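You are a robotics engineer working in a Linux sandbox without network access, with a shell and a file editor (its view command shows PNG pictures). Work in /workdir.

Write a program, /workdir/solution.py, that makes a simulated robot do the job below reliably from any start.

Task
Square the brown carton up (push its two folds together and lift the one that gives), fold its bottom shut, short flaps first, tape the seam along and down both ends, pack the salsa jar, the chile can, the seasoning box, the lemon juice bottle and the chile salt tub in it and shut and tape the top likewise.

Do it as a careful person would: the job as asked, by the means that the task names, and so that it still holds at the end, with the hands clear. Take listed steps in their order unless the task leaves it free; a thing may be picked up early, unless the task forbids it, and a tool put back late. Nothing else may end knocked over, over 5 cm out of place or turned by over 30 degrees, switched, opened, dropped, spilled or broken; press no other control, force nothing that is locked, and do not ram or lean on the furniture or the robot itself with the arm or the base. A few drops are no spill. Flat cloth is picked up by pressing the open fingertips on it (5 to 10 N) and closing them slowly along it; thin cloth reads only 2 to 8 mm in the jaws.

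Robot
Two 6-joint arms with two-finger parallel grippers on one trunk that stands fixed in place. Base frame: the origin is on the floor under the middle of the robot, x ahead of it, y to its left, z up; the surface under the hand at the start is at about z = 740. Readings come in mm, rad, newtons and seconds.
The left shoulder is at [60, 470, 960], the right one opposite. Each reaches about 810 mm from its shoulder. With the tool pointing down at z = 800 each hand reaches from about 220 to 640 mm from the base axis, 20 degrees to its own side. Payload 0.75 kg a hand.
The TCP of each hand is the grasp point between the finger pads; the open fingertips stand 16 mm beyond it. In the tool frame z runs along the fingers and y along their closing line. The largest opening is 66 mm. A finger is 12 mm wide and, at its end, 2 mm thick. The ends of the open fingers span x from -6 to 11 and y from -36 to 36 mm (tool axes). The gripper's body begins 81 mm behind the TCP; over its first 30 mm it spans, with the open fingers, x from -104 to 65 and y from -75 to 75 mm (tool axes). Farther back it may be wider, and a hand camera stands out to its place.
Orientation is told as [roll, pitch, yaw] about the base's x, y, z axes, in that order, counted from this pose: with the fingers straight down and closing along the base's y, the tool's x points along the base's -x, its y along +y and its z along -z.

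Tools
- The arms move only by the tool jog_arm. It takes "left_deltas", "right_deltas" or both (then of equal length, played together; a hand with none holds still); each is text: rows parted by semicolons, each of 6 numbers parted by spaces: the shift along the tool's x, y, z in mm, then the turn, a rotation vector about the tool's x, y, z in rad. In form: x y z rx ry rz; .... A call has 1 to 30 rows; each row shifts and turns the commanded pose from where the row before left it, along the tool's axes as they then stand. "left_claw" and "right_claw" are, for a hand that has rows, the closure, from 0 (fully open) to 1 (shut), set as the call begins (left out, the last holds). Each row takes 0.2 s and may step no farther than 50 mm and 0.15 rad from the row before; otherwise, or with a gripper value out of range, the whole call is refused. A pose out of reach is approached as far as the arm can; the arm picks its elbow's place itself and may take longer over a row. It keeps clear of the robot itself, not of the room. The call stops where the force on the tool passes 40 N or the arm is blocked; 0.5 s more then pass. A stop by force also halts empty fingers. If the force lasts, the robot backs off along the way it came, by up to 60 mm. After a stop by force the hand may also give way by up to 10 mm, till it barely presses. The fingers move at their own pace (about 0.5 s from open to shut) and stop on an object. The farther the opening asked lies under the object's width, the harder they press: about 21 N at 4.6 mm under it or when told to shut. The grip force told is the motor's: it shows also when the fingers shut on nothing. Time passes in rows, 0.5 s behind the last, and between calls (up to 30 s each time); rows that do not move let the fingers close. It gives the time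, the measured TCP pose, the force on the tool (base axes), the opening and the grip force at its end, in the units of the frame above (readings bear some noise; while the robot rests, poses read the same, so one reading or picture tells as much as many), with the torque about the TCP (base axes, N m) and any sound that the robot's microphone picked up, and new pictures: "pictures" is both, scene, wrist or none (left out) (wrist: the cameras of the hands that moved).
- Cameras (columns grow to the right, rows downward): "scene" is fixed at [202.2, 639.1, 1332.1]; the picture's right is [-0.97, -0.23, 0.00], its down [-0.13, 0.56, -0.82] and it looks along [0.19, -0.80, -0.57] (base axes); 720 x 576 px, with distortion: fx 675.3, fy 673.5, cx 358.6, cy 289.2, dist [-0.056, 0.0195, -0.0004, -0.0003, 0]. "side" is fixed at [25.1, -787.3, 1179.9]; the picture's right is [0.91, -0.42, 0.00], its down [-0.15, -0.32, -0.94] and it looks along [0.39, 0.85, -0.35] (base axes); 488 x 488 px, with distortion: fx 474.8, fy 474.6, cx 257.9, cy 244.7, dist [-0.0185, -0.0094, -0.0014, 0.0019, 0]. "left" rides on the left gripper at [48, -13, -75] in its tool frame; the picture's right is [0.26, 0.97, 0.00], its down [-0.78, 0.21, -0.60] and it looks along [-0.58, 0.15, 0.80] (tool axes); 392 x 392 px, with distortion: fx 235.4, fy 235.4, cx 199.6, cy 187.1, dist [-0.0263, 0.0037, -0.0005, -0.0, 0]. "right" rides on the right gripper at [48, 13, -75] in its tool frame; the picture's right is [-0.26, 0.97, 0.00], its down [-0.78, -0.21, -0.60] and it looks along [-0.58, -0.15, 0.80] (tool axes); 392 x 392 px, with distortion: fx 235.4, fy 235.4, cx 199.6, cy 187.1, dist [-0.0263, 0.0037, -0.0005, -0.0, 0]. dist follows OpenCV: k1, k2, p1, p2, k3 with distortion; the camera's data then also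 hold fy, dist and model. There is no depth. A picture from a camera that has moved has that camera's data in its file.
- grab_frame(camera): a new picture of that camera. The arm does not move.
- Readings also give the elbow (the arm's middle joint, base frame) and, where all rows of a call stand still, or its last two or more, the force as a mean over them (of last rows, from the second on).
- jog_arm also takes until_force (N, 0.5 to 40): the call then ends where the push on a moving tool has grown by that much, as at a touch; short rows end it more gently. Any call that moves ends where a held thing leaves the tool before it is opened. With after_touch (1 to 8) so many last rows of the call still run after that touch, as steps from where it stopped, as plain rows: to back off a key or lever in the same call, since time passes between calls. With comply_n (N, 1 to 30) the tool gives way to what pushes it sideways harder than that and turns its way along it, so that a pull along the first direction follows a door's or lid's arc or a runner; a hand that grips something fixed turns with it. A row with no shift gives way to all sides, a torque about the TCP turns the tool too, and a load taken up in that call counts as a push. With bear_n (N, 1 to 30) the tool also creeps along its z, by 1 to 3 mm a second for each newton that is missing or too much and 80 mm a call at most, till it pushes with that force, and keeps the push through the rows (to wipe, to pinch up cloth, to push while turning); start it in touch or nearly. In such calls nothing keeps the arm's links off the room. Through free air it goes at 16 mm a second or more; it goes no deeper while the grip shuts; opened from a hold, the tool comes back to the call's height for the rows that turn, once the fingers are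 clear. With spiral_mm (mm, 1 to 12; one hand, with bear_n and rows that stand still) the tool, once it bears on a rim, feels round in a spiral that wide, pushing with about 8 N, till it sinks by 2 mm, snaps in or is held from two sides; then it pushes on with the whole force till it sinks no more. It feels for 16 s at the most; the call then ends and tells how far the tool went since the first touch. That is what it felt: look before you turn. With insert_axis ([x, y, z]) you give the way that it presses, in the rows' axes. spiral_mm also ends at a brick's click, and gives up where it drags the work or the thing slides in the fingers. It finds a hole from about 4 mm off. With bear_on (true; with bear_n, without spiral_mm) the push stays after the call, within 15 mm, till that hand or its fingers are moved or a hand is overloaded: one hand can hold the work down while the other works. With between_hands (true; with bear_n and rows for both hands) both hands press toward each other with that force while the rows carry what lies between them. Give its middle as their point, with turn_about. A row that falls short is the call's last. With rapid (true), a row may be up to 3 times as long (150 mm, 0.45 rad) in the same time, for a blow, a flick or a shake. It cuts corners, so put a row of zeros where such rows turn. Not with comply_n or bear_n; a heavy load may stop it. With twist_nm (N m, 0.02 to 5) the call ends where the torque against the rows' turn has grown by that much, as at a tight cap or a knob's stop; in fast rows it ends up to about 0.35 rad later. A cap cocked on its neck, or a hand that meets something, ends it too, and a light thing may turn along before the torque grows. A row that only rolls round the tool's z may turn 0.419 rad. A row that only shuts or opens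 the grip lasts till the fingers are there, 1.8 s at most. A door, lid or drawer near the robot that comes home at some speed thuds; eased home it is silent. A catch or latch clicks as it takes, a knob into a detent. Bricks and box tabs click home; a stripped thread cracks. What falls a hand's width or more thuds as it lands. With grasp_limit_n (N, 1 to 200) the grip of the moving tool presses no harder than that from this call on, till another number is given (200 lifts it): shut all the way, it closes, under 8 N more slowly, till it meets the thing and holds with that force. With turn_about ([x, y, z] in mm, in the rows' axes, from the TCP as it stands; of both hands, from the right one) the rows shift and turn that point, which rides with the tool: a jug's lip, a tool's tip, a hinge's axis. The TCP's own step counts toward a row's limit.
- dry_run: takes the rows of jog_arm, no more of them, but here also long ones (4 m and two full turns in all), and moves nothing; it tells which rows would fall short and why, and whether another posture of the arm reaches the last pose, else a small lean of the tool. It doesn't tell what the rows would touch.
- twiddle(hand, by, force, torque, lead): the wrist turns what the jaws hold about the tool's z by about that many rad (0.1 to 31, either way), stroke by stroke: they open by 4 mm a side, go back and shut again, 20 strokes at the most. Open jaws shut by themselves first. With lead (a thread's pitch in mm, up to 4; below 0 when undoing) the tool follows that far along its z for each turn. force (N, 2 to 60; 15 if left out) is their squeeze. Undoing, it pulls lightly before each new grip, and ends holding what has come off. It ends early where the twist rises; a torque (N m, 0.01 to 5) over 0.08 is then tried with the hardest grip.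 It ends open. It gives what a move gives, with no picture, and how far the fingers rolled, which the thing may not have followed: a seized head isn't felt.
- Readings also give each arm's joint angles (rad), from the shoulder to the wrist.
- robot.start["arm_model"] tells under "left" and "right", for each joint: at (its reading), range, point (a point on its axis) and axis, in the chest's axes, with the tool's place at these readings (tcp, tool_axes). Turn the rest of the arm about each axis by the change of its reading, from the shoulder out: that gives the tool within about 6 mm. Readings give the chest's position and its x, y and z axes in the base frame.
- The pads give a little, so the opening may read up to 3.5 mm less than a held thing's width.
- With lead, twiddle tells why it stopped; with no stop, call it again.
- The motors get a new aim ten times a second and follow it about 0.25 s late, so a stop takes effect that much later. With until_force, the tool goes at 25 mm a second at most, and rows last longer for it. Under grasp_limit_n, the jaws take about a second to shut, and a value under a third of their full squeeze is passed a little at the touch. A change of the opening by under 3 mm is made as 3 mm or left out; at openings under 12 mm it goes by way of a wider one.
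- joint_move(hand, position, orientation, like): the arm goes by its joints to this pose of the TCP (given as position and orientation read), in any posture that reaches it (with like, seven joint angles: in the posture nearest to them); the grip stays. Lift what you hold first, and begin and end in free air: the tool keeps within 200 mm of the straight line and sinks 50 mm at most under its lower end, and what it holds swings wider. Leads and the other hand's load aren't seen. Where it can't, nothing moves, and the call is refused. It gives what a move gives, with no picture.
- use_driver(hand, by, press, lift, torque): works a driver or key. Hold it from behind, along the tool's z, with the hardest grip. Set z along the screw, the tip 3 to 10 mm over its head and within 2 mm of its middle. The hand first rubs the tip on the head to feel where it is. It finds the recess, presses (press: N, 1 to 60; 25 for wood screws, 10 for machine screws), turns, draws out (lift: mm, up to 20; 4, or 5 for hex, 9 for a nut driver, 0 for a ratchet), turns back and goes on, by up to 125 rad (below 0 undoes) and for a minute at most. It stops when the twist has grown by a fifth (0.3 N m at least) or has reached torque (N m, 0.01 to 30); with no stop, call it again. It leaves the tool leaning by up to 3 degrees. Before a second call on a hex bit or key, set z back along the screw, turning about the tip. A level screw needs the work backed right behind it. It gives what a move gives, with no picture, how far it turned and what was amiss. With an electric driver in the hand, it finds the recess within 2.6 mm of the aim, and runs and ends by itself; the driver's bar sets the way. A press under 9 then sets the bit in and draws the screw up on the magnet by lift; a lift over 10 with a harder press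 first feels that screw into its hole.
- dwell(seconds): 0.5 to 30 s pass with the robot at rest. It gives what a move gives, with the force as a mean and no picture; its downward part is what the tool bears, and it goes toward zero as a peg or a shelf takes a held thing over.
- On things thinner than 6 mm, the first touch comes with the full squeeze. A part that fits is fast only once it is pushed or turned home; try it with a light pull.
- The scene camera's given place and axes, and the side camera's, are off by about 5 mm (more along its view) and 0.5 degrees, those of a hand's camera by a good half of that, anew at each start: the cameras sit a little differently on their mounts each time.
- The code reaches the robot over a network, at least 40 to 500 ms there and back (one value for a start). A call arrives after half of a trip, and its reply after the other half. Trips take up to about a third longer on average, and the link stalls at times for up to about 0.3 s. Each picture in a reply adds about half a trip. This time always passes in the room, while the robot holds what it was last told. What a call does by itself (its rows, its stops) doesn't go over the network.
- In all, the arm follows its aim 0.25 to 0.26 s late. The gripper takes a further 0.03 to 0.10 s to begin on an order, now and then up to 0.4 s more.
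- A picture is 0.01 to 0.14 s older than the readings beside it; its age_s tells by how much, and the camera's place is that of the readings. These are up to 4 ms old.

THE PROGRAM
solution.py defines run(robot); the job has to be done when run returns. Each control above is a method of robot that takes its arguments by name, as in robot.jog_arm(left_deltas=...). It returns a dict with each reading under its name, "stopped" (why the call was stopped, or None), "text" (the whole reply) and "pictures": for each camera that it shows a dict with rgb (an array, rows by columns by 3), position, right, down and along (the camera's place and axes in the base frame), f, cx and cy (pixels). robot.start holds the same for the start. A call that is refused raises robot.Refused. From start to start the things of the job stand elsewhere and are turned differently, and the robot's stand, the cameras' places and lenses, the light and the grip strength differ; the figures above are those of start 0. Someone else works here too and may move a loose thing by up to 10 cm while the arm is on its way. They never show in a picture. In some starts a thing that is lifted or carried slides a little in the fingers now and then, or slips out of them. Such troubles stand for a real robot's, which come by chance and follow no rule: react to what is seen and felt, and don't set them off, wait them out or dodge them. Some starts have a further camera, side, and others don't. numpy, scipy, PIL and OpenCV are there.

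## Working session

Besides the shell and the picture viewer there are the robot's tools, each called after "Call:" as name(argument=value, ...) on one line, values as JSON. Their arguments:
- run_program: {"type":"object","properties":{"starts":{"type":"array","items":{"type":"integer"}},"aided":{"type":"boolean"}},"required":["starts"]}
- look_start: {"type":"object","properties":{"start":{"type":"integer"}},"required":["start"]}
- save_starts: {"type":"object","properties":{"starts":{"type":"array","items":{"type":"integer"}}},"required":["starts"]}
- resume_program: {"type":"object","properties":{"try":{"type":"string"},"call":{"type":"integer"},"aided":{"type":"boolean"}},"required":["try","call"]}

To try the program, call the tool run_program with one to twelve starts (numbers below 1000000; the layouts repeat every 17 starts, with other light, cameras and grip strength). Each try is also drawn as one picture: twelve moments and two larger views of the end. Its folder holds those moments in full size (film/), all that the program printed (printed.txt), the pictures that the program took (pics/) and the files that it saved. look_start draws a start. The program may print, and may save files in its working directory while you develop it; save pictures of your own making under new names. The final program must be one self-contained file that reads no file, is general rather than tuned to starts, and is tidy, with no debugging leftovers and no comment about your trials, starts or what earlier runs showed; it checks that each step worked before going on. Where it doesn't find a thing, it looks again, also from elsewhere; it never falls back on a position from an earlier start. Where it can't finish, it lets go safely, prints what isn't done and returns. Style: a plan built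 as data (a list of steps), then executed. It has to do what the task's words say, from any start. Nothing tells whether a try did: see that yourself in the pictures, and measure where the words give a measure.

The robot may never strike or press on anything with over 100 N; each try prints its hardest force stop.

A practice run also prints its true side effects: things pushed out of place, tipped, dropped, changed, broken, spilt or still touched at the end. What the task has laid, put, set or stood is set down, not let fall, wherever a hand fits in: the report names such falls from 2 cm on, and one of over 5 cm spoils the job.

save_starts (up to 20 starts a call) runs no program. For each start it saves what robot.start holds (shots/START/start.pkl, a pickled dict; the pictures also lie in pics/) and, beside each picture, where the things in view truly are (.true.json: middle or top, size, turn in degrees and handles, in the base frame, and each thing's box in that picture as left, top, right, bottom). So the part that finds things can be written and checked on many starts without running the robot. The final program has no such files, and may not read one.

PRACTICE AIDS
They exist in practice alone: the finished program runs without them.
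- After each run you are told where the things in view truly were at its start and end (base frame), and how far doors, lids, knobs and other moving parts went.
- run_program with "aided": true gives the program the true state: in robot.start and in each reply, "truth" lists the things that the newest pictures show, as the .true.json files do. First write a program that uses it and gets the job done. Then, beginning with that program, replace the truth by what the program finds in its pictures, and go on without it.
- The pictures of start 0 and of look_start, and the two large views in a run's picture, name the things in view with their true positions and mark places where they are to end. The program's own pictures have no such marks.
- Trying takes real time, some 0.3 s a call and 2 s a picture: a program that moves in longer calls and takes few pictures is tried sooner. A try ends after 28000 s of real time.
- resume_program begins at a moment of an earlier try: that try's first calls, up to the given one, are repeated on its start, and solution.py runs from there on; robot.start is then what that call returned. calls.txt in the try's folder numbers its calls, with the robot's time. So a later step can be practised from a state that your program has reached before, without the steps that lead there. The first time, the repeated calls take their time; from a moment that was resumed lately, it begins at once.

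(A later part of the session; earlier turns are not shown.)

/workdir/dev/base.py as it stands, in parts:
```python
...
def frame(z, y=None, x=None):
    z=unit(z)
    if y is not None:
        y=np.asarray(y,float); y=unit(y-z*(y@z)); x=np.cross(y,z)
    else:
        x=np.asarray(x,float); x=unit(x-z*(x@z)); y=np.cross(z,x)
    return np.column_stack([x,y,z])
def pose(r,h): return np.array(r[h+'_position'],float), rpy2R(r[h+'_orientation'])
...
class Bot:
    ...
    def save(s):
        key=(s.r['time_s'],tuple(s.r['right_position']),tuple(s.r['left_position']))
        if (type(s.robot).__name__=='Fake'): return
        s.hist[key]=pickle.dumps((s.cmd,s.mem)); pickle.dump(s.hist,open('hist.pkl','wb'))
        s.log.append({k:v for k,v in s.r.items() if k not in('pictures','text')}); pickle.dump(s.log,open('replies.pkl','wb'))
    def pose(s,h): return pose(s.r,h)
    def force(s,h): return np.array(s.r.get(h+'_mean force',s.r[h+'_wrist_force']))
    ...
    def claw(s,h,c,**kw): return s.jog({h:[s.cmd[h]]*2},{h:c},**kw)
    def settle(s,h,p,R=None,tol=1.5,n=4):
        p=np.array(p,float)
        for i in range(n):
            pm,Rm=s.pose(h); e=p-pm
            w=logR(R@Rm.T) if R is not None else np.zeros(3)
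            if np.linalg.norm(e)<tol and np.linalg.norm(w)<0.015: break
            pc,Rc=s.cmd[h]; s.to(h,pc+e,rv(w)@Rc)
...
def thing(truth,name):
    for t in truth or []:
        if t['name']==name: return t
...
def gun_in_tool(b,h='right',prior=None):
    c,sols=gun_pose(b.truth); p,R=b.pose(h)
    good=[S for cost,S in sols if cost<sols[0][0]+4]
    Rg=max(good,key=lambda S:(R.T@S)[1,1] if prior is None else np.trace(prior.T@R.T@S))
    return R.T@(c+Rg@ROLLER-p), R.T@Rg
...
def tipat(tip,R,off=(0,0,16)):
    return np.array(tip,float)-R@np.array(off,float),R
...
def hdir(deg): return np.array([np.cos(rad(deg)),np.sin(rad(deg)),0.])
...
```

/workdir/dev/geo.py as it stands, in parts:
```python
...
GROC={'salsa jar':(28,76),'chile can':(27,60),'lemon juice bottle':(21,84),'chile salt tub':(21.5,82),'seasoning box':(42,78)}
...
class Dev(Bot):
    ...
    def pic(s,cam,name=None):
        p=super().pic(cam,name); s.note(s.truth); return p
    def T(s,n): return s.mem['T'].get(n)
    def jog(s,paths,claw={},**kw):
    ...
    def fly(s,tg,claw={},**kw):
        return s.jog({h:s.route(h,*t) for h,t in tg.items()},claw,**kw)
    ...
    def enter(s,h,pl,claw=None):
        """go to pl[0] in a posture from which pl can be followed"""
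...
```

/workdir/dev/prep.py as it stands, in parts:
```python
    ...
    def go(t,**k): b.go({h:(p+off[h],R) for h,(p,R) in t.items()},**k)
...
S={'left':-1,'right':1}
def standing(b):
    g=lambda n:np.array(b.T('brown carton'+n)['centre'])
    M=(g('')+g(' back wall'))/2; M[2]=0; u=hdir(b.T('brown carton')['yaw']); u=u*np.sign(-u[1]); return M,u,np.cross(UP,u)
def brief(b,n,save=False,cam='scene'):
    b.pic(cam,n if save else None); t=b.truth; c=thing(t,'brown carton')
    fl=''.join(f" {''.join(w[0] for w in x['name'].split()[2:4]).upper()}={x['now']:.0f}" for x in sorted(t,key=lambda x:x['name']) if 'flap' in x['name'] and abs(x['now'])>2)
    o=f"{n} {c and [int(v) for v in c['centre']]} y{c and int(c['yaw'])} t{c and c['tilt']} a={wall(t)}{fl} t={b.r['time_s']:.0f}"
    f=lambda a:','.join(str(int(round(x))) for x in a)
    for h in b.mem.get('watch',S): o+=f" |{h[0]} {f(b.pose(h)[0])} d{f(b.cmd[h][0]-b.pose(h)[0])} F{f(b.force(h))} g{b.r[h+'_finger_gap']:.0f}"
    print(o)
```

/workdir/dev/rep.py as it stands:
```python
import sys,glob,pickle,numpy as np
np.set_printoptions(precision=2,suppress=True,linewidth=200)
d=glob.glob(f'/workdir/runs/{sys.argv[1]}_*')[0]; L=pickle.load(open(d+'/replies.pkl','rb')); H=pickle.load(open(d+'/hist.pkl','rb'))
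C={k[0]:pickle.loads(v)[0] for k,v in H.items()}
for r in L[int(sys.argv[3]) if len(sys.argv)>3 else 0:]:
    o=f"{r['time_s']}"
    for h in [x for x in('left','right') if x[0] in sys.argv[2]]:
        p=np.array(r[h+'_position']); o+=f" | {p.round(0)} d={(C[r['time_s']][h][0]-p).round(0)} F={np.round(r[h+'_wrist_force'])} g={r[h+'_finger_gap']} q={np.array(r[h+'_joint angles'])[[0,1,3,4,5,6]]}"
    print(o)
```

View /tmp/m.png

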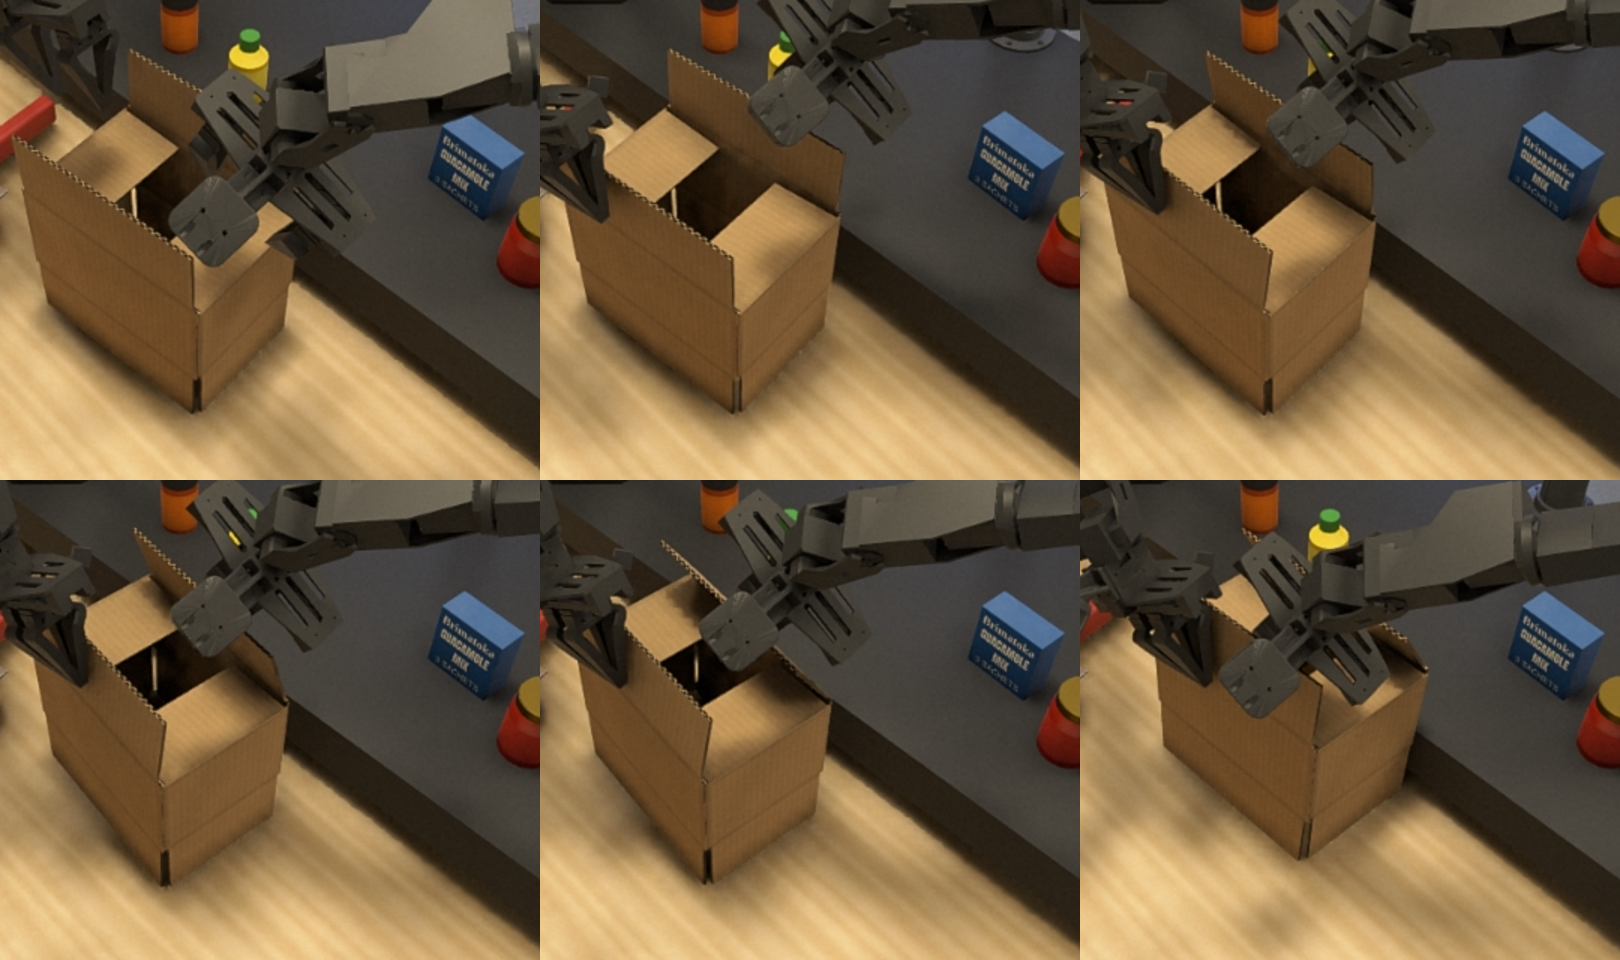

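```bash
cd /workdir
cat > solution.py <<'E'
import sys; sys.path.insert(0,'/workdir/dev')
from prep import *
def run(robot):
    b=Dev(robot)
    st=lambda n,s=False: brief(b,n,s)
    st('s'); M,u,v=standing(b); L=55
    def at(h,phi,back=0,r=48):
        s=S[h]; rho=UP*np.cos(rad(phi))-s*v*np.sin(rad(phi))
        R=frame(-s*u*np.sin(rad(L))-rho*np.cos(rad(L)),x=-rho)
        return tipat(M+s*v*71+918*UP+r*rho+s*68*u-back*R[:,2],R)
    b.go({h:(b.cmd[h][0]+60*UP+S[h]*60*u,None) for h in S},{h:0 for h in S})
    for h in S: b.enter(h,[at(h,0,90),at(h,0),at(h,35),at(h,75),at(h,75,70)])
    b.go({h:at(h,0) for h in S},step=15); st('a',True)
    b.go({h:at(h,0) for h in S},{h:1 for h in S}); b.go({h:at(h,0) for h in S}); st('p',True)
    for phi in(20,40,60,75):
        b.go({h:at(h,phi) for h in S},step=8,turn=0.08); st(f'f{phi}',phi>50)
    b.jog({'left':[at('left',75)]*2},{'left':0.7}); b.to('left',*at('left',70,80),step=12); st('r',True)
    RH=frame(u*np.sin(rad(35))-UP*np.cos(rad(35)),x=-u)
    H=M-65*u-8*v
    b.by('left',60*UP); b.fly({'left':tipat(H+1020*UP,RH)},{'left':0}); b.to('left',*tipat(H+935*UP,RH),step=10); st('h0',True)
    b.jog({'right':[at('right',75)]*2},{'right':0.7}); b.to('right',*at('right',70,80),step=12); st('h1',True)
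    b.to('left',*tipat(H+8*v+900*UP,RH),step=6); st('h2',True)
E
python3 dev/fake.py 056 503.2 | cut -c1-90
```

```text
s [232, -20, 864] y-86 t90 a=91.1 LB=100 RB=110 t=503 |l 302,85,989 d0,1,11 F0,-2,-6 g66 |
  hop right [ 0.4   0.09  1.86 -2.08 -1.09  1.42] [-37.5    0.43]
a [232, -20, 864] y-86 t90 a=91.1 LB=100 RB=110 t=503 |l 227,62,975 d0,0,0 F0,-2,-6 g66 |r
p [232, -20, 864] y-86 t90 a=91.1 LB=100 RB=110 t=503 |l 227,62,975 d0,0,0 F0,-2,-6 g0 |r 
f20 [232, -20, 864] y-86 t90 a=91.1 LB=100 RB=110 t=503 |l 247,64,972 d0,0,0 F0,-2,-6 g0 |
f40 [232, -20, 864] y-86 t90 a=91.1 LB=100 RB=110 t=503 |l 264,65,962 d0,0,0 F0,-2,-6 g0 |
f60 [232, -20, 864] y-86 t90 a=91.1 LB=100 RB=110 t=503 |l 276,66,947 d0,0,0 F0,-2,-6 g0 |
f75 [232, -20, 864] y-86 t90 a=91.1 LB=100 RB=110 t=503 |l 282,66,933 d0,0,0 F0,-2,-6 g0 |
r [232, -20, 864] y-86 t90 a=91.1 LB=100 RB=110 t=503 |l 319,135,953 d0,0,0 F0,-2,-6 g20 |
h0 [232, -20, 864] y-86 t90 a=91.1 LB=100 RB=110 t=503 |l 290,60,948 d0,0,0 F0,-2,-6 g66 |
h1 [232, -20, 864] y-86 t90 a=91.1 LB=100 RB=110 t=503 |l 290,60,948 d0,0,0 F0,-2,-6 g66 |
h2 [232, -20, 864] y-86 t90 a=91.1 LB=100 RB=110 t=503 |l 298,61,913 d0,0,0 F0,-2,-6 g66 |
```

Call:
resume_program(try="056_start7", call=239, aided=true)

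```text
start 7: the program ran to its end; ended at 549 s after 29 calls; force stops 0; side effects: kit carton back bottom is still touched; kit carton front bottom is still touched; kit salsa is still touched; kit chiles is still touched; kit mix is still touched; kit juice is still touched; picture: runs/058_start7/film.png
truly, at the start (base frame, mm): brown carton middle [315.0, 75.0, 742.0], turned -90.0 degrees; salsa jar middle [417.0, 287.0, 778.0], turned 28.0 degrees; brown carton inside top [268.0, 75.0, 813.0], turned -90.0 degrees; chile can middle [499.0, 32.0, 770.0], turned 83.0 degrees; seasoning box middle [526.0, 219.0, 779.0], turned 67.0 degrees; lemon juice bottle middle [474.0, -83.0, 782.0], turned -48.0 degrees; chile salt tub middle [490.0, -160.0, 781.0], turned -90.0 degrees; brown carton back wall middle [315.0, -65.0, 751.0], turned to 178.0 degrees (shut 90.0, open 0.0); brown carton back top flap middle [404.0, -65.0, 751.0], turned to 0.0 degrees (shut 90.0, open 0.0); brown carton back bottom flap middle [226.0, -65.0, 751.0], turned to 0.0 degrees (shut 90.0, open 0.0); red tape gun middle [356.0, -283.0, 769.0], turned 5.0 degrees; brown carton front top flap middle [404.0, 75.0, 742.0], turned to 0.0 degrees (shut 90.0, open 0.0); brown carton left wall middle [315.0, 110.0, 748.0], turned to 2.0 degrees (shut 90.0, open 0.0); brown carton left top flap middle [400.0, 110.0, 748.0], turned to 0.0 degrees (shut 90.0, open 0.0); brown carton front bottom flap middle [226.0, 75.0, 742.0], turned to 0.0 degrees (shut 90.0, open 0.0); brown carton left bottom flap middle [230.0, 110.0, 748.0], turned to 0.0 degrees (shut 90.0, open 0.0)
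truly, at the end (base frame, mm): brown carton middle [248.0, -12.0, 863.0], turned -101.0 degrees; salsa jar middle [60.0, 243.0, 871.0], turned -35.0 degrees; brown carton inside top [319.0, -25.0, 910.0], turned -101.0 degrees; chile can middle [-41.0, 253.0, 863.0], turned 44.0 degrees; seasoning box middle [21.0, 145.0, 872.0], turned 85.0 degrees; lemon juice bottle middle [75.0, -116.0, 875.0], turned -1.0 degrees; chile salt tub middle [67.0, -231.0, 874.0], turned -34.0 degrees; brown carton left bottom flap middle [330.0, 42.0, 910.0], turned to 93.2 degrees (shut 90.0, open 0.0); brown carton right bottom flap middle [307.0, -98.0, 908.0], turned to 96.8 degrees (shut 90.0, open 0.0); brown carton right wall middle [299.0, -133.0, 863.0], turned to 87.3 degrees (shut 90.0, open 0.0); brown carton front bottom flap middle [275.0, -17.0, 939.0], turned to 49.4 degrees (shut 90.0, open 0.0); brown carton left wall middle [338.0, 77.0, 863.0], turned to 87.3 degrees (shut 90.0, open 0.0); brown carton back bottom flap middle [354.0, -38.0, 920.0], turned to 83.8 degrees (shut 90.0, open 0.0); brown carton back wall middle [388.0, -44.0, 863.0], turned to 92.7 degrees (shut 90.0, open 0.0); brown carton right top flap middle [299.0, -133.0, 778.0], turned to 0.1 degrees (shut 90.0, open 0.0); brown carton left top flap middle [338.0, 77.0, 778.0], turned to 0.0 degrees (shut 90.0, open 0.0)
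truly, parts that move: brown carton back wall turns from 90 (shut) to 0 (open) degrees: 178 at the start, 87.4 to 178 on the way, 92.7 at the end; brown carton back top flap turns from 90 (shut) to 0 (open) degrees: 0 at the start, -1.9 to 0.5 on the way, -1.9 at the end; brown carton back bottom flap turns from 90 (shut) to 0 (open) degrees: 0 at the start, -1.4 to 83.8 on the way, 83.8 at the end; brown carton front top flap turns from 90 (shut) to 0 (open) degrees: 0 at the start, 0 to 0 on the way, 0 at the end; brown carton left wall turns from 90 (shut) to 0 (open) degrees: 2 at the start, 2 to 92.6 on the way, 87.3 at the end; brown carton left top flap turns from 90 (shut) to 0 (open) degrees: 0 at the start, 0 to 0 on the way, 0 at the end; brown carton front bottom flap turns from 90 (shut) to 0 (open) degrees: 0 at the start, -1.4 to 50.3 on the way, 49.4 at the end; brown carton left bottom flap turns from 90 (shut) to 0 (open) degrees: 0 at the start, 0 to 93.4 on the way, 93.2 at the end
s [232, -20, 864] y-86 t90 a=91.1 LB=93 RB=97 t=504 |l 302,85,989 d-1,1,11 F2,-2,-6 g66 |r 304,-111,992 d1,4,9 F2,2,-7 g65
  hop right [ 0.4   0.09  1.86 -2.08 -1.09  1.42] [-37.5    0.43]
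a [232, -20, 864] y-86 t90 a=91.1 LB=93 RB=97 t=515 |l 227,65,974 d0,-3,1 F-3,7,2 g66 |r 376,-94,968 d4,4,7 F-8,-5,1 g65
p [246, -23, 864] y-83 t90 a=91.6 LB=93 RB=97 t=518 |l 231,65,974 d-4,-3,1 F-2,5,0 g2 |r 373,-90,968 d7,1,7 F-5,-4,1 g3
f20 [245, -23, 864] y-85 t90 a=92.6 BB=16 FB=18 LB=93 RB=97 t=521 |l 248,67,970 d-2,-3,2 F-6,7,0 g3 |r 360,-89,965 d1,-1,6 F8,6,2 g3
f40 [240, -24, 865] y-85 t90 a=92.4 BB=38 FB=37 LB=93 RB=97 t=523 |l 262,67,959 d2,-2,3 F-7,7,1 g3 |r 348,-92,963 d-5,0,-1 F7,4,4 g2
f60 [244, -24, 867] y-88 t91 a=92.5 BB=51 FB=41 LB=93 RB=97 t=526 |l 275,66,954 d1,0,-8 F-11,12,12 g6 |r 353,-102,959 d-22,9,-13 F10,1,14 g4
f75 [255, -14, 864] y-91 t90 a=89.2 BB=71 FB=50 LB=93 RB=97 t=528 |l 293,73,944 d-11,-7,-11 F-10,17,16 g10 |r 355,-110,947 d-30,17,-14 F9,-6,15 g2
r [239, -8, 863] y-89 t90 a=89.2 BB=72 FB=25 LB=93 RB=98 t=533 |l 319,131,947 d0,4,6 F8,-5,-7 g20 |r 342,-101,947 d-17,8,-14 F4,-2,15 g2
h0 [239, -8, 863] y-89 t90 a=89.3 BB=72 FB=42 LB=93 RB=98 t=540 |l 290,54,958 d1,6,-10 F-2,0,10 g66 |r 342,-101,947 d-17,8,-14 F4,-3,14 g2
h1 [233, -8, 864] y-101 t90 a=87.2 BB=72 FB=34 LB=93 RB=97 t=545 |l 290,53,957 d1,7,-9 F0,-1,7 g66 |r 288,-162,947 d0,0,7 F5,7,-9 g20
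h2 [248, -12, 863] y-101 t90 a=87.3 BB=84 FB=49 LB=93 RB=97 t=548 |l 301,50,941 d-3,11,-28 F-2,6,26 g66 |r 288,-162,946 d0,1,7 F4,6,-7 g20
```

```bash
cd /workdir; cat > dev/crop.py <<'E'
"""crop.py RUN x0 y0 x1 y1 cols name...  -> /tmp/m.png"""
import sys,glob
from PIL import Image,ImageDraw
d=glob.glob(f'/workdir/runs/{sys.argv[1]}_*')[0]; box=tuple(map(int,sys.argv[2:6])); c=int(sys.argv[6]); N=sys.argv[7:]
w=1200//c if c>1 else 800; h=int(w*(box[3]-box[1])/(box[2]-box[0]))
M=Image.new('RGB',(w*c,h*((len(N)+c-1)//c)))
for i,n in enumerate(N):
    m=Image.open(f'{d}/{n}.png').crop(box).resize((w,h),Image.LANCZOS); ImageDraw.Draw(m).text((3,3),n,fill=(0,255,255)); M.paste(m,(w*(i%c),h*(i//c)))
M.save('/tmp/m.png')
E
python3 dev/crop.py 058 220 100 580 420 3 p f60 f75 r h0 h2
```

```text
(no output)
```

View /tmp/m.png

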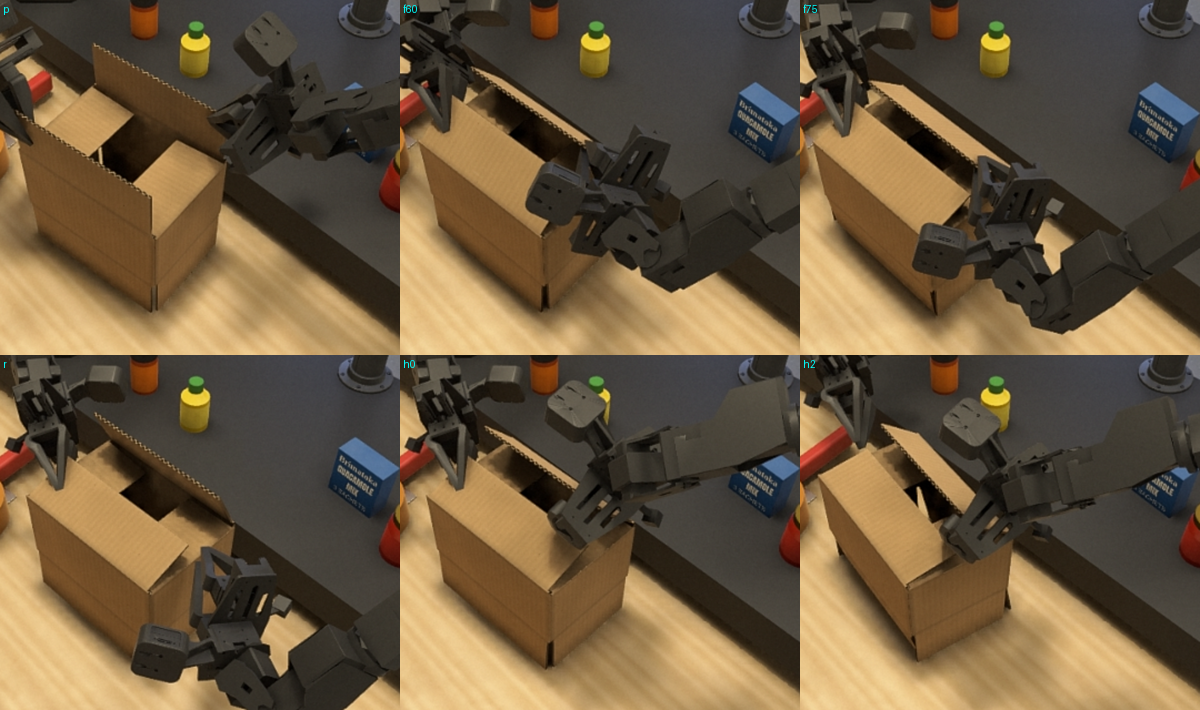

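```bash
cd /workdir
cat > solution.py <<'E'
import sys; sys.path.insert(0,'/workdir/dev')
from prep import *
def run(robot):
    b=Dev(robot)
    st=lambda n,s=False: brief(b,n,s)
    st('s'); M,u,v=standing(b); L=55
    def at(h,phi,back=0,r=54):
        s=S[h]; rho=UP*np.cos(rad(phi))-s*v*np.sin(rad(phi))
        R=frame(-s*u*np.sin(rad(L))-rho*np.cos(rad(L)),x=-rho)
        return tipat(M+s*v*71+918*UP+r*rho+s*74*u-back*R[:,2],R)
    b.go({h:(b.cmd[h][0]+60*UP+S[h]*60*u,None) for h in S},{h:0 for h in S})
    for h in S: b.enter(h,[at(h,0,90),at(h,0),at(h,35),at(h,55),at(h,55,70)])
    b.go({h:at(h,0) for h in S},step=15)
    b.go({h:at(h,0) for h in S},{h:1 for h in S}); b.go({h:at(h,0) for h in S})
    for phi in(20,40,54): b.go({h:at(h,phi) for h in S},step=8,turn=0.08)
    st('f',True)
    def press(h,phi,r=46):
        s=S[h]; rho=UP*np.cos(rad(phi))-s*v*np.sin(rad(phi)); n=UP*np.sin(rad(phi))+s*v*np.cos(rad(phi))
        return tipat(M+s*v*71+918*UP+r*rho+7*n+s*35*u,frame(-s*u*np.sin(rad(35))-UP*np.cos(rad(35)),x=-s*-u))
    for h in S:
        b.go({h:at(h,35)},step=8); b.jog({h:[at(h,35)]*2},{h:0.6}); b.to(h,*at(h,30,80),step=12); st('r'+h); M,u,v=standing(b)
        p,R=press(h,-5,55); b.fly({h:(p+60*UP,R)},{h:1}); b.to(h,p,step=15)
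        for phi in(25,45,65,85,108): b.to(h,*press(h,phi),step=6); st(f'{h}{phi}',phi in(45,108))
    b.go({h:(b.cmd[h][0]+90*UP+S[h]*20*v,None) for h in S},step=10); st('up',True)
    b.by('right',(0,-150,40))
    RH=frame(u*np.sin(rad(35))-UP*np.cos(rad(35)),x=-u); M,u,v=standing(b)
    H=M-75*u
    b.fly({'left':tipat(H+1000*UP,RH)},{'left':0}); b.to('left',*tipat(H+945*UP,RH),step=10); st('h0',True)
    b.to('left',*tipat(H+902*UP,RH),step=6); st('h2',True)
E
python3 dev/fake.py 056 503.2 | grep -E "hop|IK|COLL|Err"
```

```text
  hop right [ 0.39  0.08  1.85 -2.09 -1.11  1.43] [-32.73   0.54]
```

```bash
cd /workdir; sed -i 's/x=-s\*-u))/x=-v))/; s/RH=frame(u\*np.sin(rad(35))-UP\*np.cos(rad(35)),x=-u)/RH=frame(u*np.sin(rad(35))-UP*np.cos(rad(35)),x=u)/' solution.py; python3 dev/fake.py 056 503.2 | grep -E "hop|IK|COLL|Err"
```

```text
  hop right [ 0.39  0.08  1.85 -2.09 -1.11  1.43] [-32.73   0.54]
```

Call:
resume_program(try="056_start7", call=239, aided=true)

```text
start 7: the program ran to its end; ended at 588 s after 52 calls; force stops 0; side effects: kit carton front bottom is still touched; kit salsa is still touched; kit chiles is still touched; kit mix is still touched; kit juice is still touched; kit salt is still touched; picture: runs/059_start7/film.png
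truly, at the start (base frame, mm): brown carton middle [315.0, 75.0, 742.0], turned -90.0 degrees; salsa jar middle [417.0, 287.0, 778.0], turned 28.0 degrees; brown carton inside top [268.0, 75.0, 813.0], turned -90.0 degrees; chile can middle [499.0, 32.0, 770.0], turned 83.0 degrees; seasoning box middle [526.0, 219.0, 779.0], turned 67.0 degrees; lemon juice bottle middle [474.0, -83.0, 782.0], turned -48.0 degrees; chile salt tub middle [490.0, -160.0, 781.0], turned -90.0 degrees; brown carton back wall middle [315.0, -65.0, 751.0], turned to 178.0 degrees (shut 90.0, open 0.0); brown carton back top flap middle [404.0, -65.0, 751.0], turned to 0.0 degrees (shut 90.0, open 0.0); brown carton back bottom flap middle [226.0, -65.0, 751.0], turned to 0.0 degrees (shut 90.0, open 0.0); red tape gun middle [356.0, -283.0, 769.0], turned 5.0 degrees; brown carton front top flap middle [404.0, 75.0, 742.0], turned to 0.0 degrees (shut 90.0, open 0.0); brown carton left wall middle [315.0, 110.0, 748.0], turned to 2.0 degrees (shut 90.0, open 0.0); brown carton left top flap middle [400.0, 110.0, 748.0], turned to 0.0 degrees (shut 90.0, open 0.0); brown carton front bottom flap middle [226.0, 75.0, 742.0], turned to 0.0 degrees (shut 90.0, open 0.0); brown carton left bottom flap middle [230.0, 110.0, 748.0], turned to 0.0 degrees (shut 90.0, open 0.0)
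truly, at the end (base frame, mm): brown carton middle [245.0, 3.0, 864.0], turned -99.0 degrees; salsa jar middle [60.0, 243.0, 871.0], turned -35.0 degrees; brown carton inside top [316.0, -8.0, 911.0], turned -99.0 degrees; chile can middle [-41.0, 253.0, 863.0], turned 44.0 degrees; seasoning box middle [22.0, 145.0, 872.0], turned 85.0 degrees; lemon juice bottle middle [75.0, -116.0, 875.0], turned -1.0 degrees; chile salt tub middle [67.0, -231.0, 874.0], turned -34.0 degrees; brown carton left bottom flap middle [327.0, 63.0, 911.0], turned to 93.1 degrees (shut 90.0, open 0.0); brown carton left wall middle [332.0, 98.0, 864.0], turned to 90.1 degrees (shut 90.0, open 0.0); brown carton front bottom flap middle [281.0, -3.0, 917.0], turned to 90.1 degrees (shut 90.0, open 0.0); brown carton back bottom flap middle [374.0, -16.0, 950.0], turned to 22.2 degrees (shut 90.0, open 0.0); brown carton back wall middle [387.0, -18.0, 864.0], turned to 89.9 degrees (shut 90.0, open 0.0); brown carton right bottom flap middle [306.0, -78.0, 909.0], turned to 96.6 degrees (shut 90.0, open 0.0); brown carton left top flap middle [332.0, 98.0, 779.0], turned to 0.0 degrees (shut 90.0, open 0.0); brown carton front top flap middle [245.0, 3.0, 775.0], turned to 0.1 degrees (shut 90.0, open 0.0); brown carton back top flap middle [386.0, -18.0, 775.0], turned to 1.8 degrees (shut 90.0, open 0.0)
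truly, parts that move: brown carton back wall turns from 90 (shut) to 0 (open) degrees: 178 at the start, 87.4 to 178 on the way, 89.9 at the end; brown carton back top flap turns from 90 (shut) to 0 (open) degrees: 0 at the start, -3.2 to 1.8 on the way, 1.8 at the end; brown carton back bottom flap turns from 90 (shut) to 0 (open) degrees: 0 at the start, -1.4 to 52.8 on the way, 22.2 at the end; brown carton front top flap turns from 90 (shut) to 0 (open) degrees: 0 at the start, -1.2 to 2.6 on the way, 0.1 at the end; brown carton left wall turns from 90 (shut) to 0 (open) degrees: 2 at the start, 2 to 92.6 on the way, 90.1 at the end; brown carton left top flap turns from 90 (shut) to 0 (open) degrees: 0 at the start, 0 to 0 on the way, 0 at the end; brown carton front bottom flap turns from 90 (shut) to 0 (open) degrees: 0 at the start, -1.4 to 90.1 on the way, 90.1 at the end; brown carton left bottom flap turns from 90 (shut) to 0 (open) degrees: 0 at the start, 0 to 93.4 on the way, 93.1 at the end
s [232, -20, 864] y-86 t90 a=91.1 LB=93 RB=97 t=504 |l 302,85,989 d-1,1,11 F2,-2,-6 g66 |r 304,-111,992 d1,4,9 F2,2,-7 g65
  hop right [ 0.39  0.08  1.85 -2.09 -1.11  1.43] [-32.73   0.54]
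f [238, -26, 866] y-85 t90 a=91.9 BB=51 FB=48 LB=93 RB=97 t=523 |l 272,72,955 d5,0,0 F-10,8,3 g3 |r 343,-105,963 d-14,6,-8 F6,2,11 g2
rleft [236, -26, 864] y-85 t90 a=91.9 BB=52 BT=-3 FB=24 LB=93 RB=97 t=530 |l 277,135,1011 d-1,3,2 F9,-7,-2 g26 |r 341,-103,962 d-11,4,-7 F3,1,9 g2
left25 [236, -26, 864] y-85 t90 a=92.0 BB=53 BT=-3 FB=25 LB=93 RB=97 t=537 |l 243,21,976 d3,1,0 F-7,10,-1 g0 |r 340,-103,962 d-11,4,-7 F3,0,9 g2
left45 [235, -26, 864] y-85 t90 a=92.0 BB=53 BT=-3 FB=33 LB=93 RB=97 t=539 |l 251,20,970 d9,3,-1 F-7,9,-1 g0 |r 340,-103,962 d-11,4,-7 F3,0,9 g2
left65 [236, -26, 864] y-85 t90 a=92.0 BB=53 FB=45 FT=3 LB=93 RB=97 t=541 |l 256,18,960 d16,6,-4 F-8,6,3 g0 |r 340,-103,962 d-11,4,-7 F4,0,8 g2
left85 [236, -26, 864] y-85 t90 a=92.0 BB=53 FB=58 FT=2 LB=93 RB=97 t=543 |l 263,14,953 d15,11,-11 F-5,-1,10 g0 |r 340,-103,962 d-11,4,-7 F3,1,8 g2
left108 [237, -26, 864] y-85 t90 a=92.1 BB=53 FB=58 LB=93 RB=97 t=545 |l 262,9,951 d16,16,-27 F-7,3,22 g0 |r 341,-104,962 d-12,5,-7 F5,1,7 g2
rright [245, -18, 864] y-85 t90 a=88.7 BB=29 FB=82 LB=93 RB=97 t=552 |l 274,17,935 d5,8,-11 F-2,-1,8 g0 |r 338,-165,1003 d0,-3,9 F7,6,-3 g26
right25 [247, -17, 864] y-84 t90 a=87.8 BB=29 FB=85 LB=93 RB=97 t=564 |l 275,18,933 d4,7,-9 F-2,0,7 g0 |r 379,-54,958 d0,2,18 F12,11,0 g0
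right45 [247, -17, 864] y-84 t90 a=87.7 BB=31 FB=85 LB=93 RB=97 t=566 |l 275,18,932 d4,7,-9 F-2,0,7 g0 |r 367,-56,953 d-3,3,16 F12,11,0 g0
right65 [243, -18, 864] y-84 t90 a=87.7 BB=35 FB=86 LB=93 RB=97 t=568 |l 273,18,932 d5,7,-8 F-2,0,6 g0 |r 364,-60,948 d-11,6,9 F13,9,2 g0
right85 [230, -12, 864] y-93 t90 a=91.8 BB=30 FB=88 LB=93 RB=97 t=570 |l 273,18,931 d6,7,-8 F-2,0,6 g0 |r 356,-62,935 d-10,7,7 F10,5,2 g0
right108 [230, -12, 864] y-93 t90 a=92.0 BB=30 FB=88 LB=93 RB=97 t=573 |l 273,18,931 d6,7,-7 F-2,0,6 g0 |r 357,-57,931 d-11,3,-8 F5,1,12 g0
up [232, -5, 864] y-94 t90 a=90.1 BB=30 FB=52 LB=93 RB=97 t=576 |l 259,22,1000 d0,1,13 F1,-3,-6 g0 |r 363,-53,992 d3,0,21 F2,1,-6 g0
h0 [239, -4, 867] y-95 t91 a=90.0 BB=29 FB=52 LB=93 RB=97 t=584 |l 307,71,964 d1,3,-6 F1,-1,6 g66 |r 368,-204,1038 d-3,1,15 F8,5,1 g0
h2 [245, 3, 864] y-99 t90 a=90.1 BB=22 FB=90 LB=93 RB=97 t=587 |l 311,69,928 d-3,4,-13 F1,1,11 g66 |r 368,-204,1038 d-2,1,15 F7,4,0 g0
```

```bash
cd /workdir; cp solution.py dev/exp_longs.py; grep -E " 55[0-9]\." runs/059*/calls.txt
cat > solution.py <<'E'
import sys; sys.path.insert(0,'/workdir/dev')
from prep import *
def run(robot):
    b=Dev(robot)
    st=lambda n,s=False: brief(b,n,s)
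    st('s'); M,u,v=standing(b)
    def press(h,phi,r=50):
        s=S[h]; rho=UP*np.cos(rad(phi))-s*v*np.sin(rad(phi)); n=UP*np.sin(rad(phi))+s*v*np.cos(rad(phi))
        return tipat(M+s*v*71+918*UP+r*rho+7*n+s*25*u,frame(-s*u*np.sin(rad(35))-UP*np.cos(rad(35)),x=-v))
    h='right'
    p,R=press(h,0,55); b.fly({h:(p+60*UP,R)},{h:1}); b.to(h,p,step=15); b.settle(h,p,R,n=3); off=b.cmd[h][0]-p; off[:2]=0
    for phi in(30,50,70,90,112):
        p,R=press(h,phi); b.to(h,p+off*(1-phi/120)-v*phi/10*(phi<100),R,step=6); st(f'{h}{phi}',phi in(50,112))
    b.go({h:(b.cmd[h][0]+90*UP+S[h]*20*v,None) for h in S},step=10); st('up',True)
    b.by('right',(0,-150,40))
    RH=frame(u*np.sin(rad(35))-UP*np.cos(rad(35)),x=u); M,u,v=standing(b)
    H=M-70*u
    b.fly({'left':tipat(H+1000*UP,RH)},{'left':0}); b.to('left',*tipat(H+945*UP,RH),step=10); st('h0',True)
    b.to('left',*tipat(H+900*UP,RH),step=6); st('h2',True)
E
```

```text
269 551.5 s jog_arm
270 551.8 s grab_frame
271 559.0 s jog_arm
```

Call:
resume_program(try="059_start7", call=270, aided=true)

```text
start 7: the program ran to its end; ended at 593 s after 25 calls; force stops 0; side effects: kit carton back bottom is still touched; kit carton front bottom is still touched; kit salsa is still touched; kit chiles is still touched; kit mix is still touched; kit juice is still touched; picture: runs/060_start7/film.png
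truly, at the start (base frame, mm): brown carton middle [315.0, 75.0, 742.0], turned -90.0 degrees; salsa jar middle [417.0, 287.0, 778.0], turned 28.0 degrees; brown carton inside top [268.0, 75.0, 813.0], turned -90.0 degrees; chile can middle [499.0, 32.0, 770.0], turned 83.0 degrees; seasoning box middle [526.0, 219.0, 779.0], turned 67.0 degrees; lemon juice bottle middle [474.0, -83.0, 782.0], turned -48.0 degrees; chile salt tub middle [490.0, -160.0, 781.0], turned -90.0 degrees; brown carton back wall middle [315.0, -65.0, 751.0], turned to 178.0 degrees (shut 90.0, open 0.0); brown carton back top flap middle [404.0, -65.0, 751.0], turned to 0.0 degrees (shut 90.0, open 0.0); brown carton back bottom flap middle [226.0, -65.0, 751.0], turned to 0.0 degrees (shut 90.0, open 0.0); red tape gun middle [356.0, -283.0, 769.0], turned 5.0 degrees; brown carton front top flap middle [404.0, 75.0, 742.0], turned to 0.0 degrees (shut 90.0, open 0.0); brown carton left wall middle [315.0, 110.0, 748.0], turned to 2.0 degrees (shut 90.0, open 0.0); brown carton left top flap middle [400.0, 110.0, 748.0], turned to 0.0 degrees (shut 90.0, open 0.0); brown carton front bottom flap middle [226.0, 75.0, 742.0], turned to 0.0 degrees (shut 90.0, open 0.0); brown carton left bottom flap middle [230.0, 110.0, 748.0], turned to 0.0 degrees (shut 90.0, open 0.0)
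truly, at the end (base frame, mm): brown carton middle [246.0, -15.0, 864.0], turned -84.0 degrees; salsa jar middle [60.0, 243.0, 871.0], turned -35.0 degrees; brown carton inside top [317.0, -8.0, 911.0], turned -84.0 degrees; chile can middle [-41.0, 253.0, 863.0], turned 44.0 degrees; seasoning box middle [22.0, 145.0, 872.0], turned 85.0 degrees; lemon juice bottle middle [75.0, -116.0, 875.0], turned -1.0 degrees; chile salt tub middle [67.0, -231.0, 874.0], turned -34.0 degrees; brown carton left bottom flap middle [309.0, 60.0, 911.0], turned to 93.2 degrees (shut 90.0, open 0.0); brown carton left wall middle [307.0, 95.0, 864.0], turned to 87.2 degrees (shut 90.0, open 0.0); brown carton front bottom flap middle [281.0, -12.0, 919.0], turned to 87.3 degrees (shut 90.0, open 0.0); brown carton back bottom flap middle [354.0, -11.0, 917.0], turned to 90.5 degrees (shut 90.0, open 0.0); brown carton back wall middle [389.0, -7.0, 864.0], turned to 92.7 degrees (shut 90.0, open 0.0); brown carton right bottom flap middle [326.0, -82.0, 909.0], turned to 96.7 degrees (shut 90.0, open 0.0); brown carton left top flap middle [307.0, 95.0, 779.0], turned to 0.0 degrees (shut 90.0, open 0.0); brown carton back top flap middle [388.0, -7.0, 775.0], turned to 2.2 degrees (shut 90.0, open 0.0); brown carton front top flap middle [246.0, -15.0, 775.0], turned to -0.2 degrees (shut 90.0, open 0.0)
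truly, parts that move: brown carton back wall turns from 90 (shut) to 0 (open) degrees: 178 at the start, 87.4 to 178 on the way, 92.7 at the end; brown carton back top flap turns from 90 (shut) to 0 (open) degrees: 0 at the start, -3.2 to 3.9 on the way, 2.2 at the end; brown carton back bottom flap turns from 90 (shut) to 0 (open) degrees: 0 at the start, -1.4 to 90.5 on the way, 90.5 at the end; brown carton front top flap turns from 90 (shut) to 0 (open) degrees: 0 at the start, -1.7 to 2.6 on the way, -0.2 at the end; brown carton left wall turns from 90 (shut) to 0 (open) degrees: 2 at the start, 2 to 92.6 on the way, 87.2 at the end; brown carton left top flap turns from 90 (shut) to 0 (open) degrees: 0 at the start, 0 to 0 on the way, 0 at the end; brown carton front bottom flap turns from 90 (shut) to 0 (open) degrees: 0 at the start, -1.4 to 87.3 on the way, 87.3 at the end; brown carton left bottom flap turns from 90 (shut) to 0 (open) degrees: 0 at the start, 0 to 93.4 on the way, 93.2 at the end
s [245, -18, 864] y-85 t90 a=88.7 BB=29 FB=82 LB=93 RB=97 t=552 |l 274,17,934 d5,8,-11 F0,-2,9 g0 |r 338,-165,1003 d0,-3,9 F9,7,-4 g26
right30 [247, -17, 864] y-84 t90 a=87.6 BB=29 FB=86 LB=93 RB=97 t=568 |l 275,18,932 d4,7,-9 F-2,-1,7 g0 |r 370,-44,968 d-1,1,18 F12,12,0 g0
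right50 [246, -17, 864] y-84 t90 a=87.6 BB=33 FB=86 LB=93 RB=97 t=570 |l 275,18,932 d4,7,-8 F-3,0,6 g0 |r 359,-49,961 d-7,4,14 F12,10,1 g0
right70 [245, -17, 864] y-84 t90 a=87.6 BB=47 FB=87 LB=93 RB=97 t=573 |l 274,18,932 d5,7,-8 F-2,0,8 g0 |r 352,-51,954 d-13,6,5 F12,7,5 g0
right90 [244, -17, 864] y-84 t90 a=87.6 BB=64 FB=87 LB=93 RB=97 t=575 |l 273,18,931 d5,7,-8 F-2,1,6 g0 |r 348,-51,945 d-16,5,-4 F9,4,10 g0
right112 [248, -16, 864] y-84 t90 a=87.4 BB=90 BT=4 FB=87 LB=93 RB=97 t=577 |l 277,20,931 d2,5,-8 F-1,1,6 g0 |r 350,-48,932 d-8,3,-12 F-3,-7,19 g0
up [245, -15, 864] y-84 t90 a=87.2 BB=48 FB=51 LB=93 RB=97 t=581 |l 260,22,1001 d-1,1,13 F2,-2,-6 g0 |r 357,-43,989 d5,-1,20 F1,1,-6 g0
h0 [245, -15, 864] y-84 t90 a=87.2 BB=48 FB=51 LB=93 RB=97 t=589 |l 310,66,963 d-2,2,-5 F1,0,5 g66 |r 358,-193,1037 d4,0,13 F9,4,1 g0
h2 [246, -15, 864] y-84 t90 a=87.2 BB=90 BT=2 FB=87 LB=93 RB=97 t=592 |l 312,62,930 d-4,5,-17 F1,1,14 g65 |r 358,-194,1037 d4,0,12 F7,4,0 g0
```

```bash
cd /workdir; tail -2 runs/060*/calls.txt
cat > solution.py <<'E'
import sys; sys.path.insert(0,'/workdir/dev')
from prep import *
def gst(b,n,save=True):
    b.pic('scene',n if save else None); g=thing(b.truth,'red tape gun')
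    if not g: print(n,'no gun'); return
    G=gun_in_tool(b); print(n,g['centre'],'tilt',g['tilt'],'roller in tool',G[0].round(0),'gun x in tool',G[1][:,0],'y',G[1][:,1],b.pose('right')[0].round(0),b.force('right').round(1),b.r['right_finger_gap'],b.r['right_gripper_force'])
    return G
def run(robot):
    b=Dev(robot); h='right'; b.mem['skip']=list(GROC)+['red tape gun']
    g=b.T('red tape gun'); x=hdir(g['yaw']); H=np.array(g['handles'][0])
    R=frame(-UP,x=-x)
    b.fly({h:(H+120*UP,R)},{h:0}); b.to(h,H+40*UP); b.settle(h,H+40*UP,R,n=2); b.by(h,(0,0,-44),step=12); b.claw(h,1); b.claw(h,1); gst(b,'grip')
    N=H+246*x
    for a in(15,30,45,60,75):
        b.to(h,N-246*x*np.cos(rad(a))+246*UP*np.sin(rad(a))-0.5*a*x,step=15); gst(b,f'a{a}',a>50)
    b.by(h,(-40,0,70),step=15); gst(b,'up')
    for f in(14,9):
        b.claw(h,1,grasp_limit_n=f); b.claw(h,1); gst(b,f'l{f}')
    b.claw(h,1,grasp_limit_n=200); b.claw(h,1); gst(b,'t'); b.pic('right','hand'); b.pic('side','side')
E
```

```text
294 592.1 s jog_arm
295 592.5 s grab_frame
```

Call:
resume_program(try="060_start7", call=295, aided=true)

```text
start 7: the program crashed; ended at 593 s after 0 calls; force stops 0; side effects: kit carton back bottom is still touched; kit carton front bottom is still touched; kit salsa is still touched; kit chiles is still touched; kit mix is still touched; kit juice is still touched; picture: runs/061_start7/film.png
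truly, at the start (base frame, mm): brown carton middle [315.0, 75.0, 742.0], turned -90.0 degrees; salsa jar middle [417.0, 287.0, 778.0], turned 28.0 degrees; brown carton inside top [268.0, 75.0, 813.0], turned -90.0 degrees; chile can middle [499.0, 32.0, 770.0], turned 83.0 degrees; seasoning box middle [526.0, 219.0, 779.0], turned 67.0 degrees; lemon juice bottle middle [474.0, -83.0, 782.0], turned -48.0 degrees; chile salt tub middle [490.0, -160.0, 781.0], turned -90.0 degrees; brown carton back wall middle [315.0, -65.0, 751.0], turned to 178.0 degrees (shut 90.0, open 0.0); brown carton back top flap middle [404.0, -65.0, 751.0], turned to 0.0 degrees (shut 90.0, open 0.0); brown carton back bottom flap middle [226.0, -65.0, 751.0], turned to 0.0 degrees (shut 90.0, open 0.0); red tape gun middle [356.0, -283.0, 769.0], turned 5.0 degrees; brown carton front top flap middle [404.0, 75.0, 742.0], turned to 0.0 degrees (shut 90.0, open 0.0); brown carton left wall middle [315.0, 110.0, 748.0], turned to 2.0 degrees (shut 90.0, open 0.0); brown carton left top flap middle [400.0, 110.0, 748.0], turned to 0.0 degrees (shut 90.0, open 0.0); brown carton front bottom flap middle [226.0, 75.0, 742.0], turned to 0.0 degrees (shut 90.0, open 0.0); brown carton left bottom flap middle [230.0, 110.0, 748.0], turned to 0.0 degrees (shut 90.0, open 0.0)
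truly, at the end (base frame, mm): brown carton middle [246.0, -15.0, 864.0], turned -84.0 degrees; salsa jar middle [60.0, 243.0, 871.0], turned -35.0 degrees; brown carton inside top [317.0, -8.0, 911.0], turned -84.0 degrees; chile can middle [-41.0, 253.0, 863.0], turned 44.0 degrees; seasoning box middle [22.0, 145.0, 872.0], turned 85.0 degrees; lemon juice bottle middle [75.0, -116.0, 875.0], turned -1.0 degrees; chile salt tub middle [67.0, -231.0, 874.0], turned -34.0 degrees; brown carton left bottom flap middle [309.0, 60.0, 911.0], turned to 93.2 degrees (shut 90.0, open 0.0); brown carton left wall middle [307.0, 95.0, 864.0], turned to 87.2 degrees (shut 90.0, open 0.0); brown carton front bottom flap middle [281.0, -12.0, 919.0], turned to 87.3 degrees (shut 90.0, open 0.0); brown carton back bottom flap middle [354.0, -11.0, 917.0], turned to 90.5 degrees (shut 90.0, open 0.0); brown carton back wall middle [389.0, -7.0, 864.0], turned to 92.7 degrees (shut 90.0, open 0.0); brown carton right bottom flap middle [326.0, -82.0, 909.0], turned to 96.7 degrees (shut 90.0, open 0.0); brown carton left top flap middle [307.0, 95.0, 779.0], turned to 0.0 degrees (shut 90.0, open 0.0); brown carton back top flap middle [388.0, -7.0, 775.0], turned to 2.2 degrees (shut 90.0, open 0.0); brown carton front top flap middle [246.0, -15.0, 775.0], turned to -0.2 degrees (shut 90.0, open 0.0)
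truly, parts that move: brown carton back wall turns from 90 (shut) to 0 (open) degrees: 178 at the start, 91.3 to 178 on the way, 92.7 at the end; brown carton back top flap turns from 90 (shut) to 0 (open) degrees: 0 at the start, 0 to 3.9 on the way, 2.2 at the end; brown carton back bottom flap turns from 90 (shut) to 0 (open) degrees: 0 at the start, 0 to 90.5 on the way, 90.5 at the end; brown carton front top flap turns from 90 (shut) to 0 (open) degrees: 0 at the start, -1.7 to 1 on the way, -0.2 at the end; brown carton left wall turns from 90 (shut) to 0 (open) degrees: 2 at the start, 2 to 88.7 on the way, 87.2 at the end; brown carton left top flap turns from 90 (shut) to 0 (open) degrees: 0 at the start, 0 to 0 on the way, 0 at the end; brown carton front bottom flap turns from 90 (shut) to 0 (open) degrees: 0 at the start, 0 to 87.3 on the way, 87.3 at the end; brown carton left bottom flap turns from 90 (shut) to 0 (open) degrees: 0 at the start, 0 to 93.2 on the way, 93.2 at the end
  IK right 22 [ 0.67 -0.14  2.34 -3.05 -0.94 -2.56]
Traceback (most recent call last):
  File "solution.py", line 12, in run
    b.fly({h:(H+120*UP,R)},{h:0}); b.to(h,H+40*UP); b.settle(h,H+40*UP,R,n=2); b.by(h,(0,0,-44),step=12); b.claw(h,1); b.claw(h,1); gst(b,'grip')
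    ~~~~~^^^^^^^^^^^^^^^^^^^^^^^^
  File "/workdir/dev/geo.py", line 95, in fly
    return s.jog({h:s.route(h,*t) for h,t in tg.items()},claw,**kw)
           ~~~~~^^^^^^^^^^^^^^^^^^^^^^^^^^^^^^^^^^^^^^^^^^^^^^^^^^^
  File "/workdir/dev/geo.py", line 68, in jog
    if not (type(s.robot).__name__=='Fake'): raise SystemError('ik')
                                             ^^^^^^^^^^^^^^^^^^^^^^^
SystemError: ik
```

```bash
cd /workdir; python3 - <<'E'
s=open('solution.py').read()
s=s.replace("b.fly({h:(H+120*UP,R)},{h:0});","b.enter(h,[(H+250*UP,R),(H,R),(H+330*UP+150*x,R),(np.array([310,-170,1130.]),rv([0.55,0,0])@R)],0);")
open('solution.py','w').write(s)
E
python3 dev/fake.py 060 592.1 2>&1| grep -E "hop|IK|COLL|Err"
```

```text
  hop right [ 0.67 -0.31  2.03  0.    1.42  0.58] [0.46]
```

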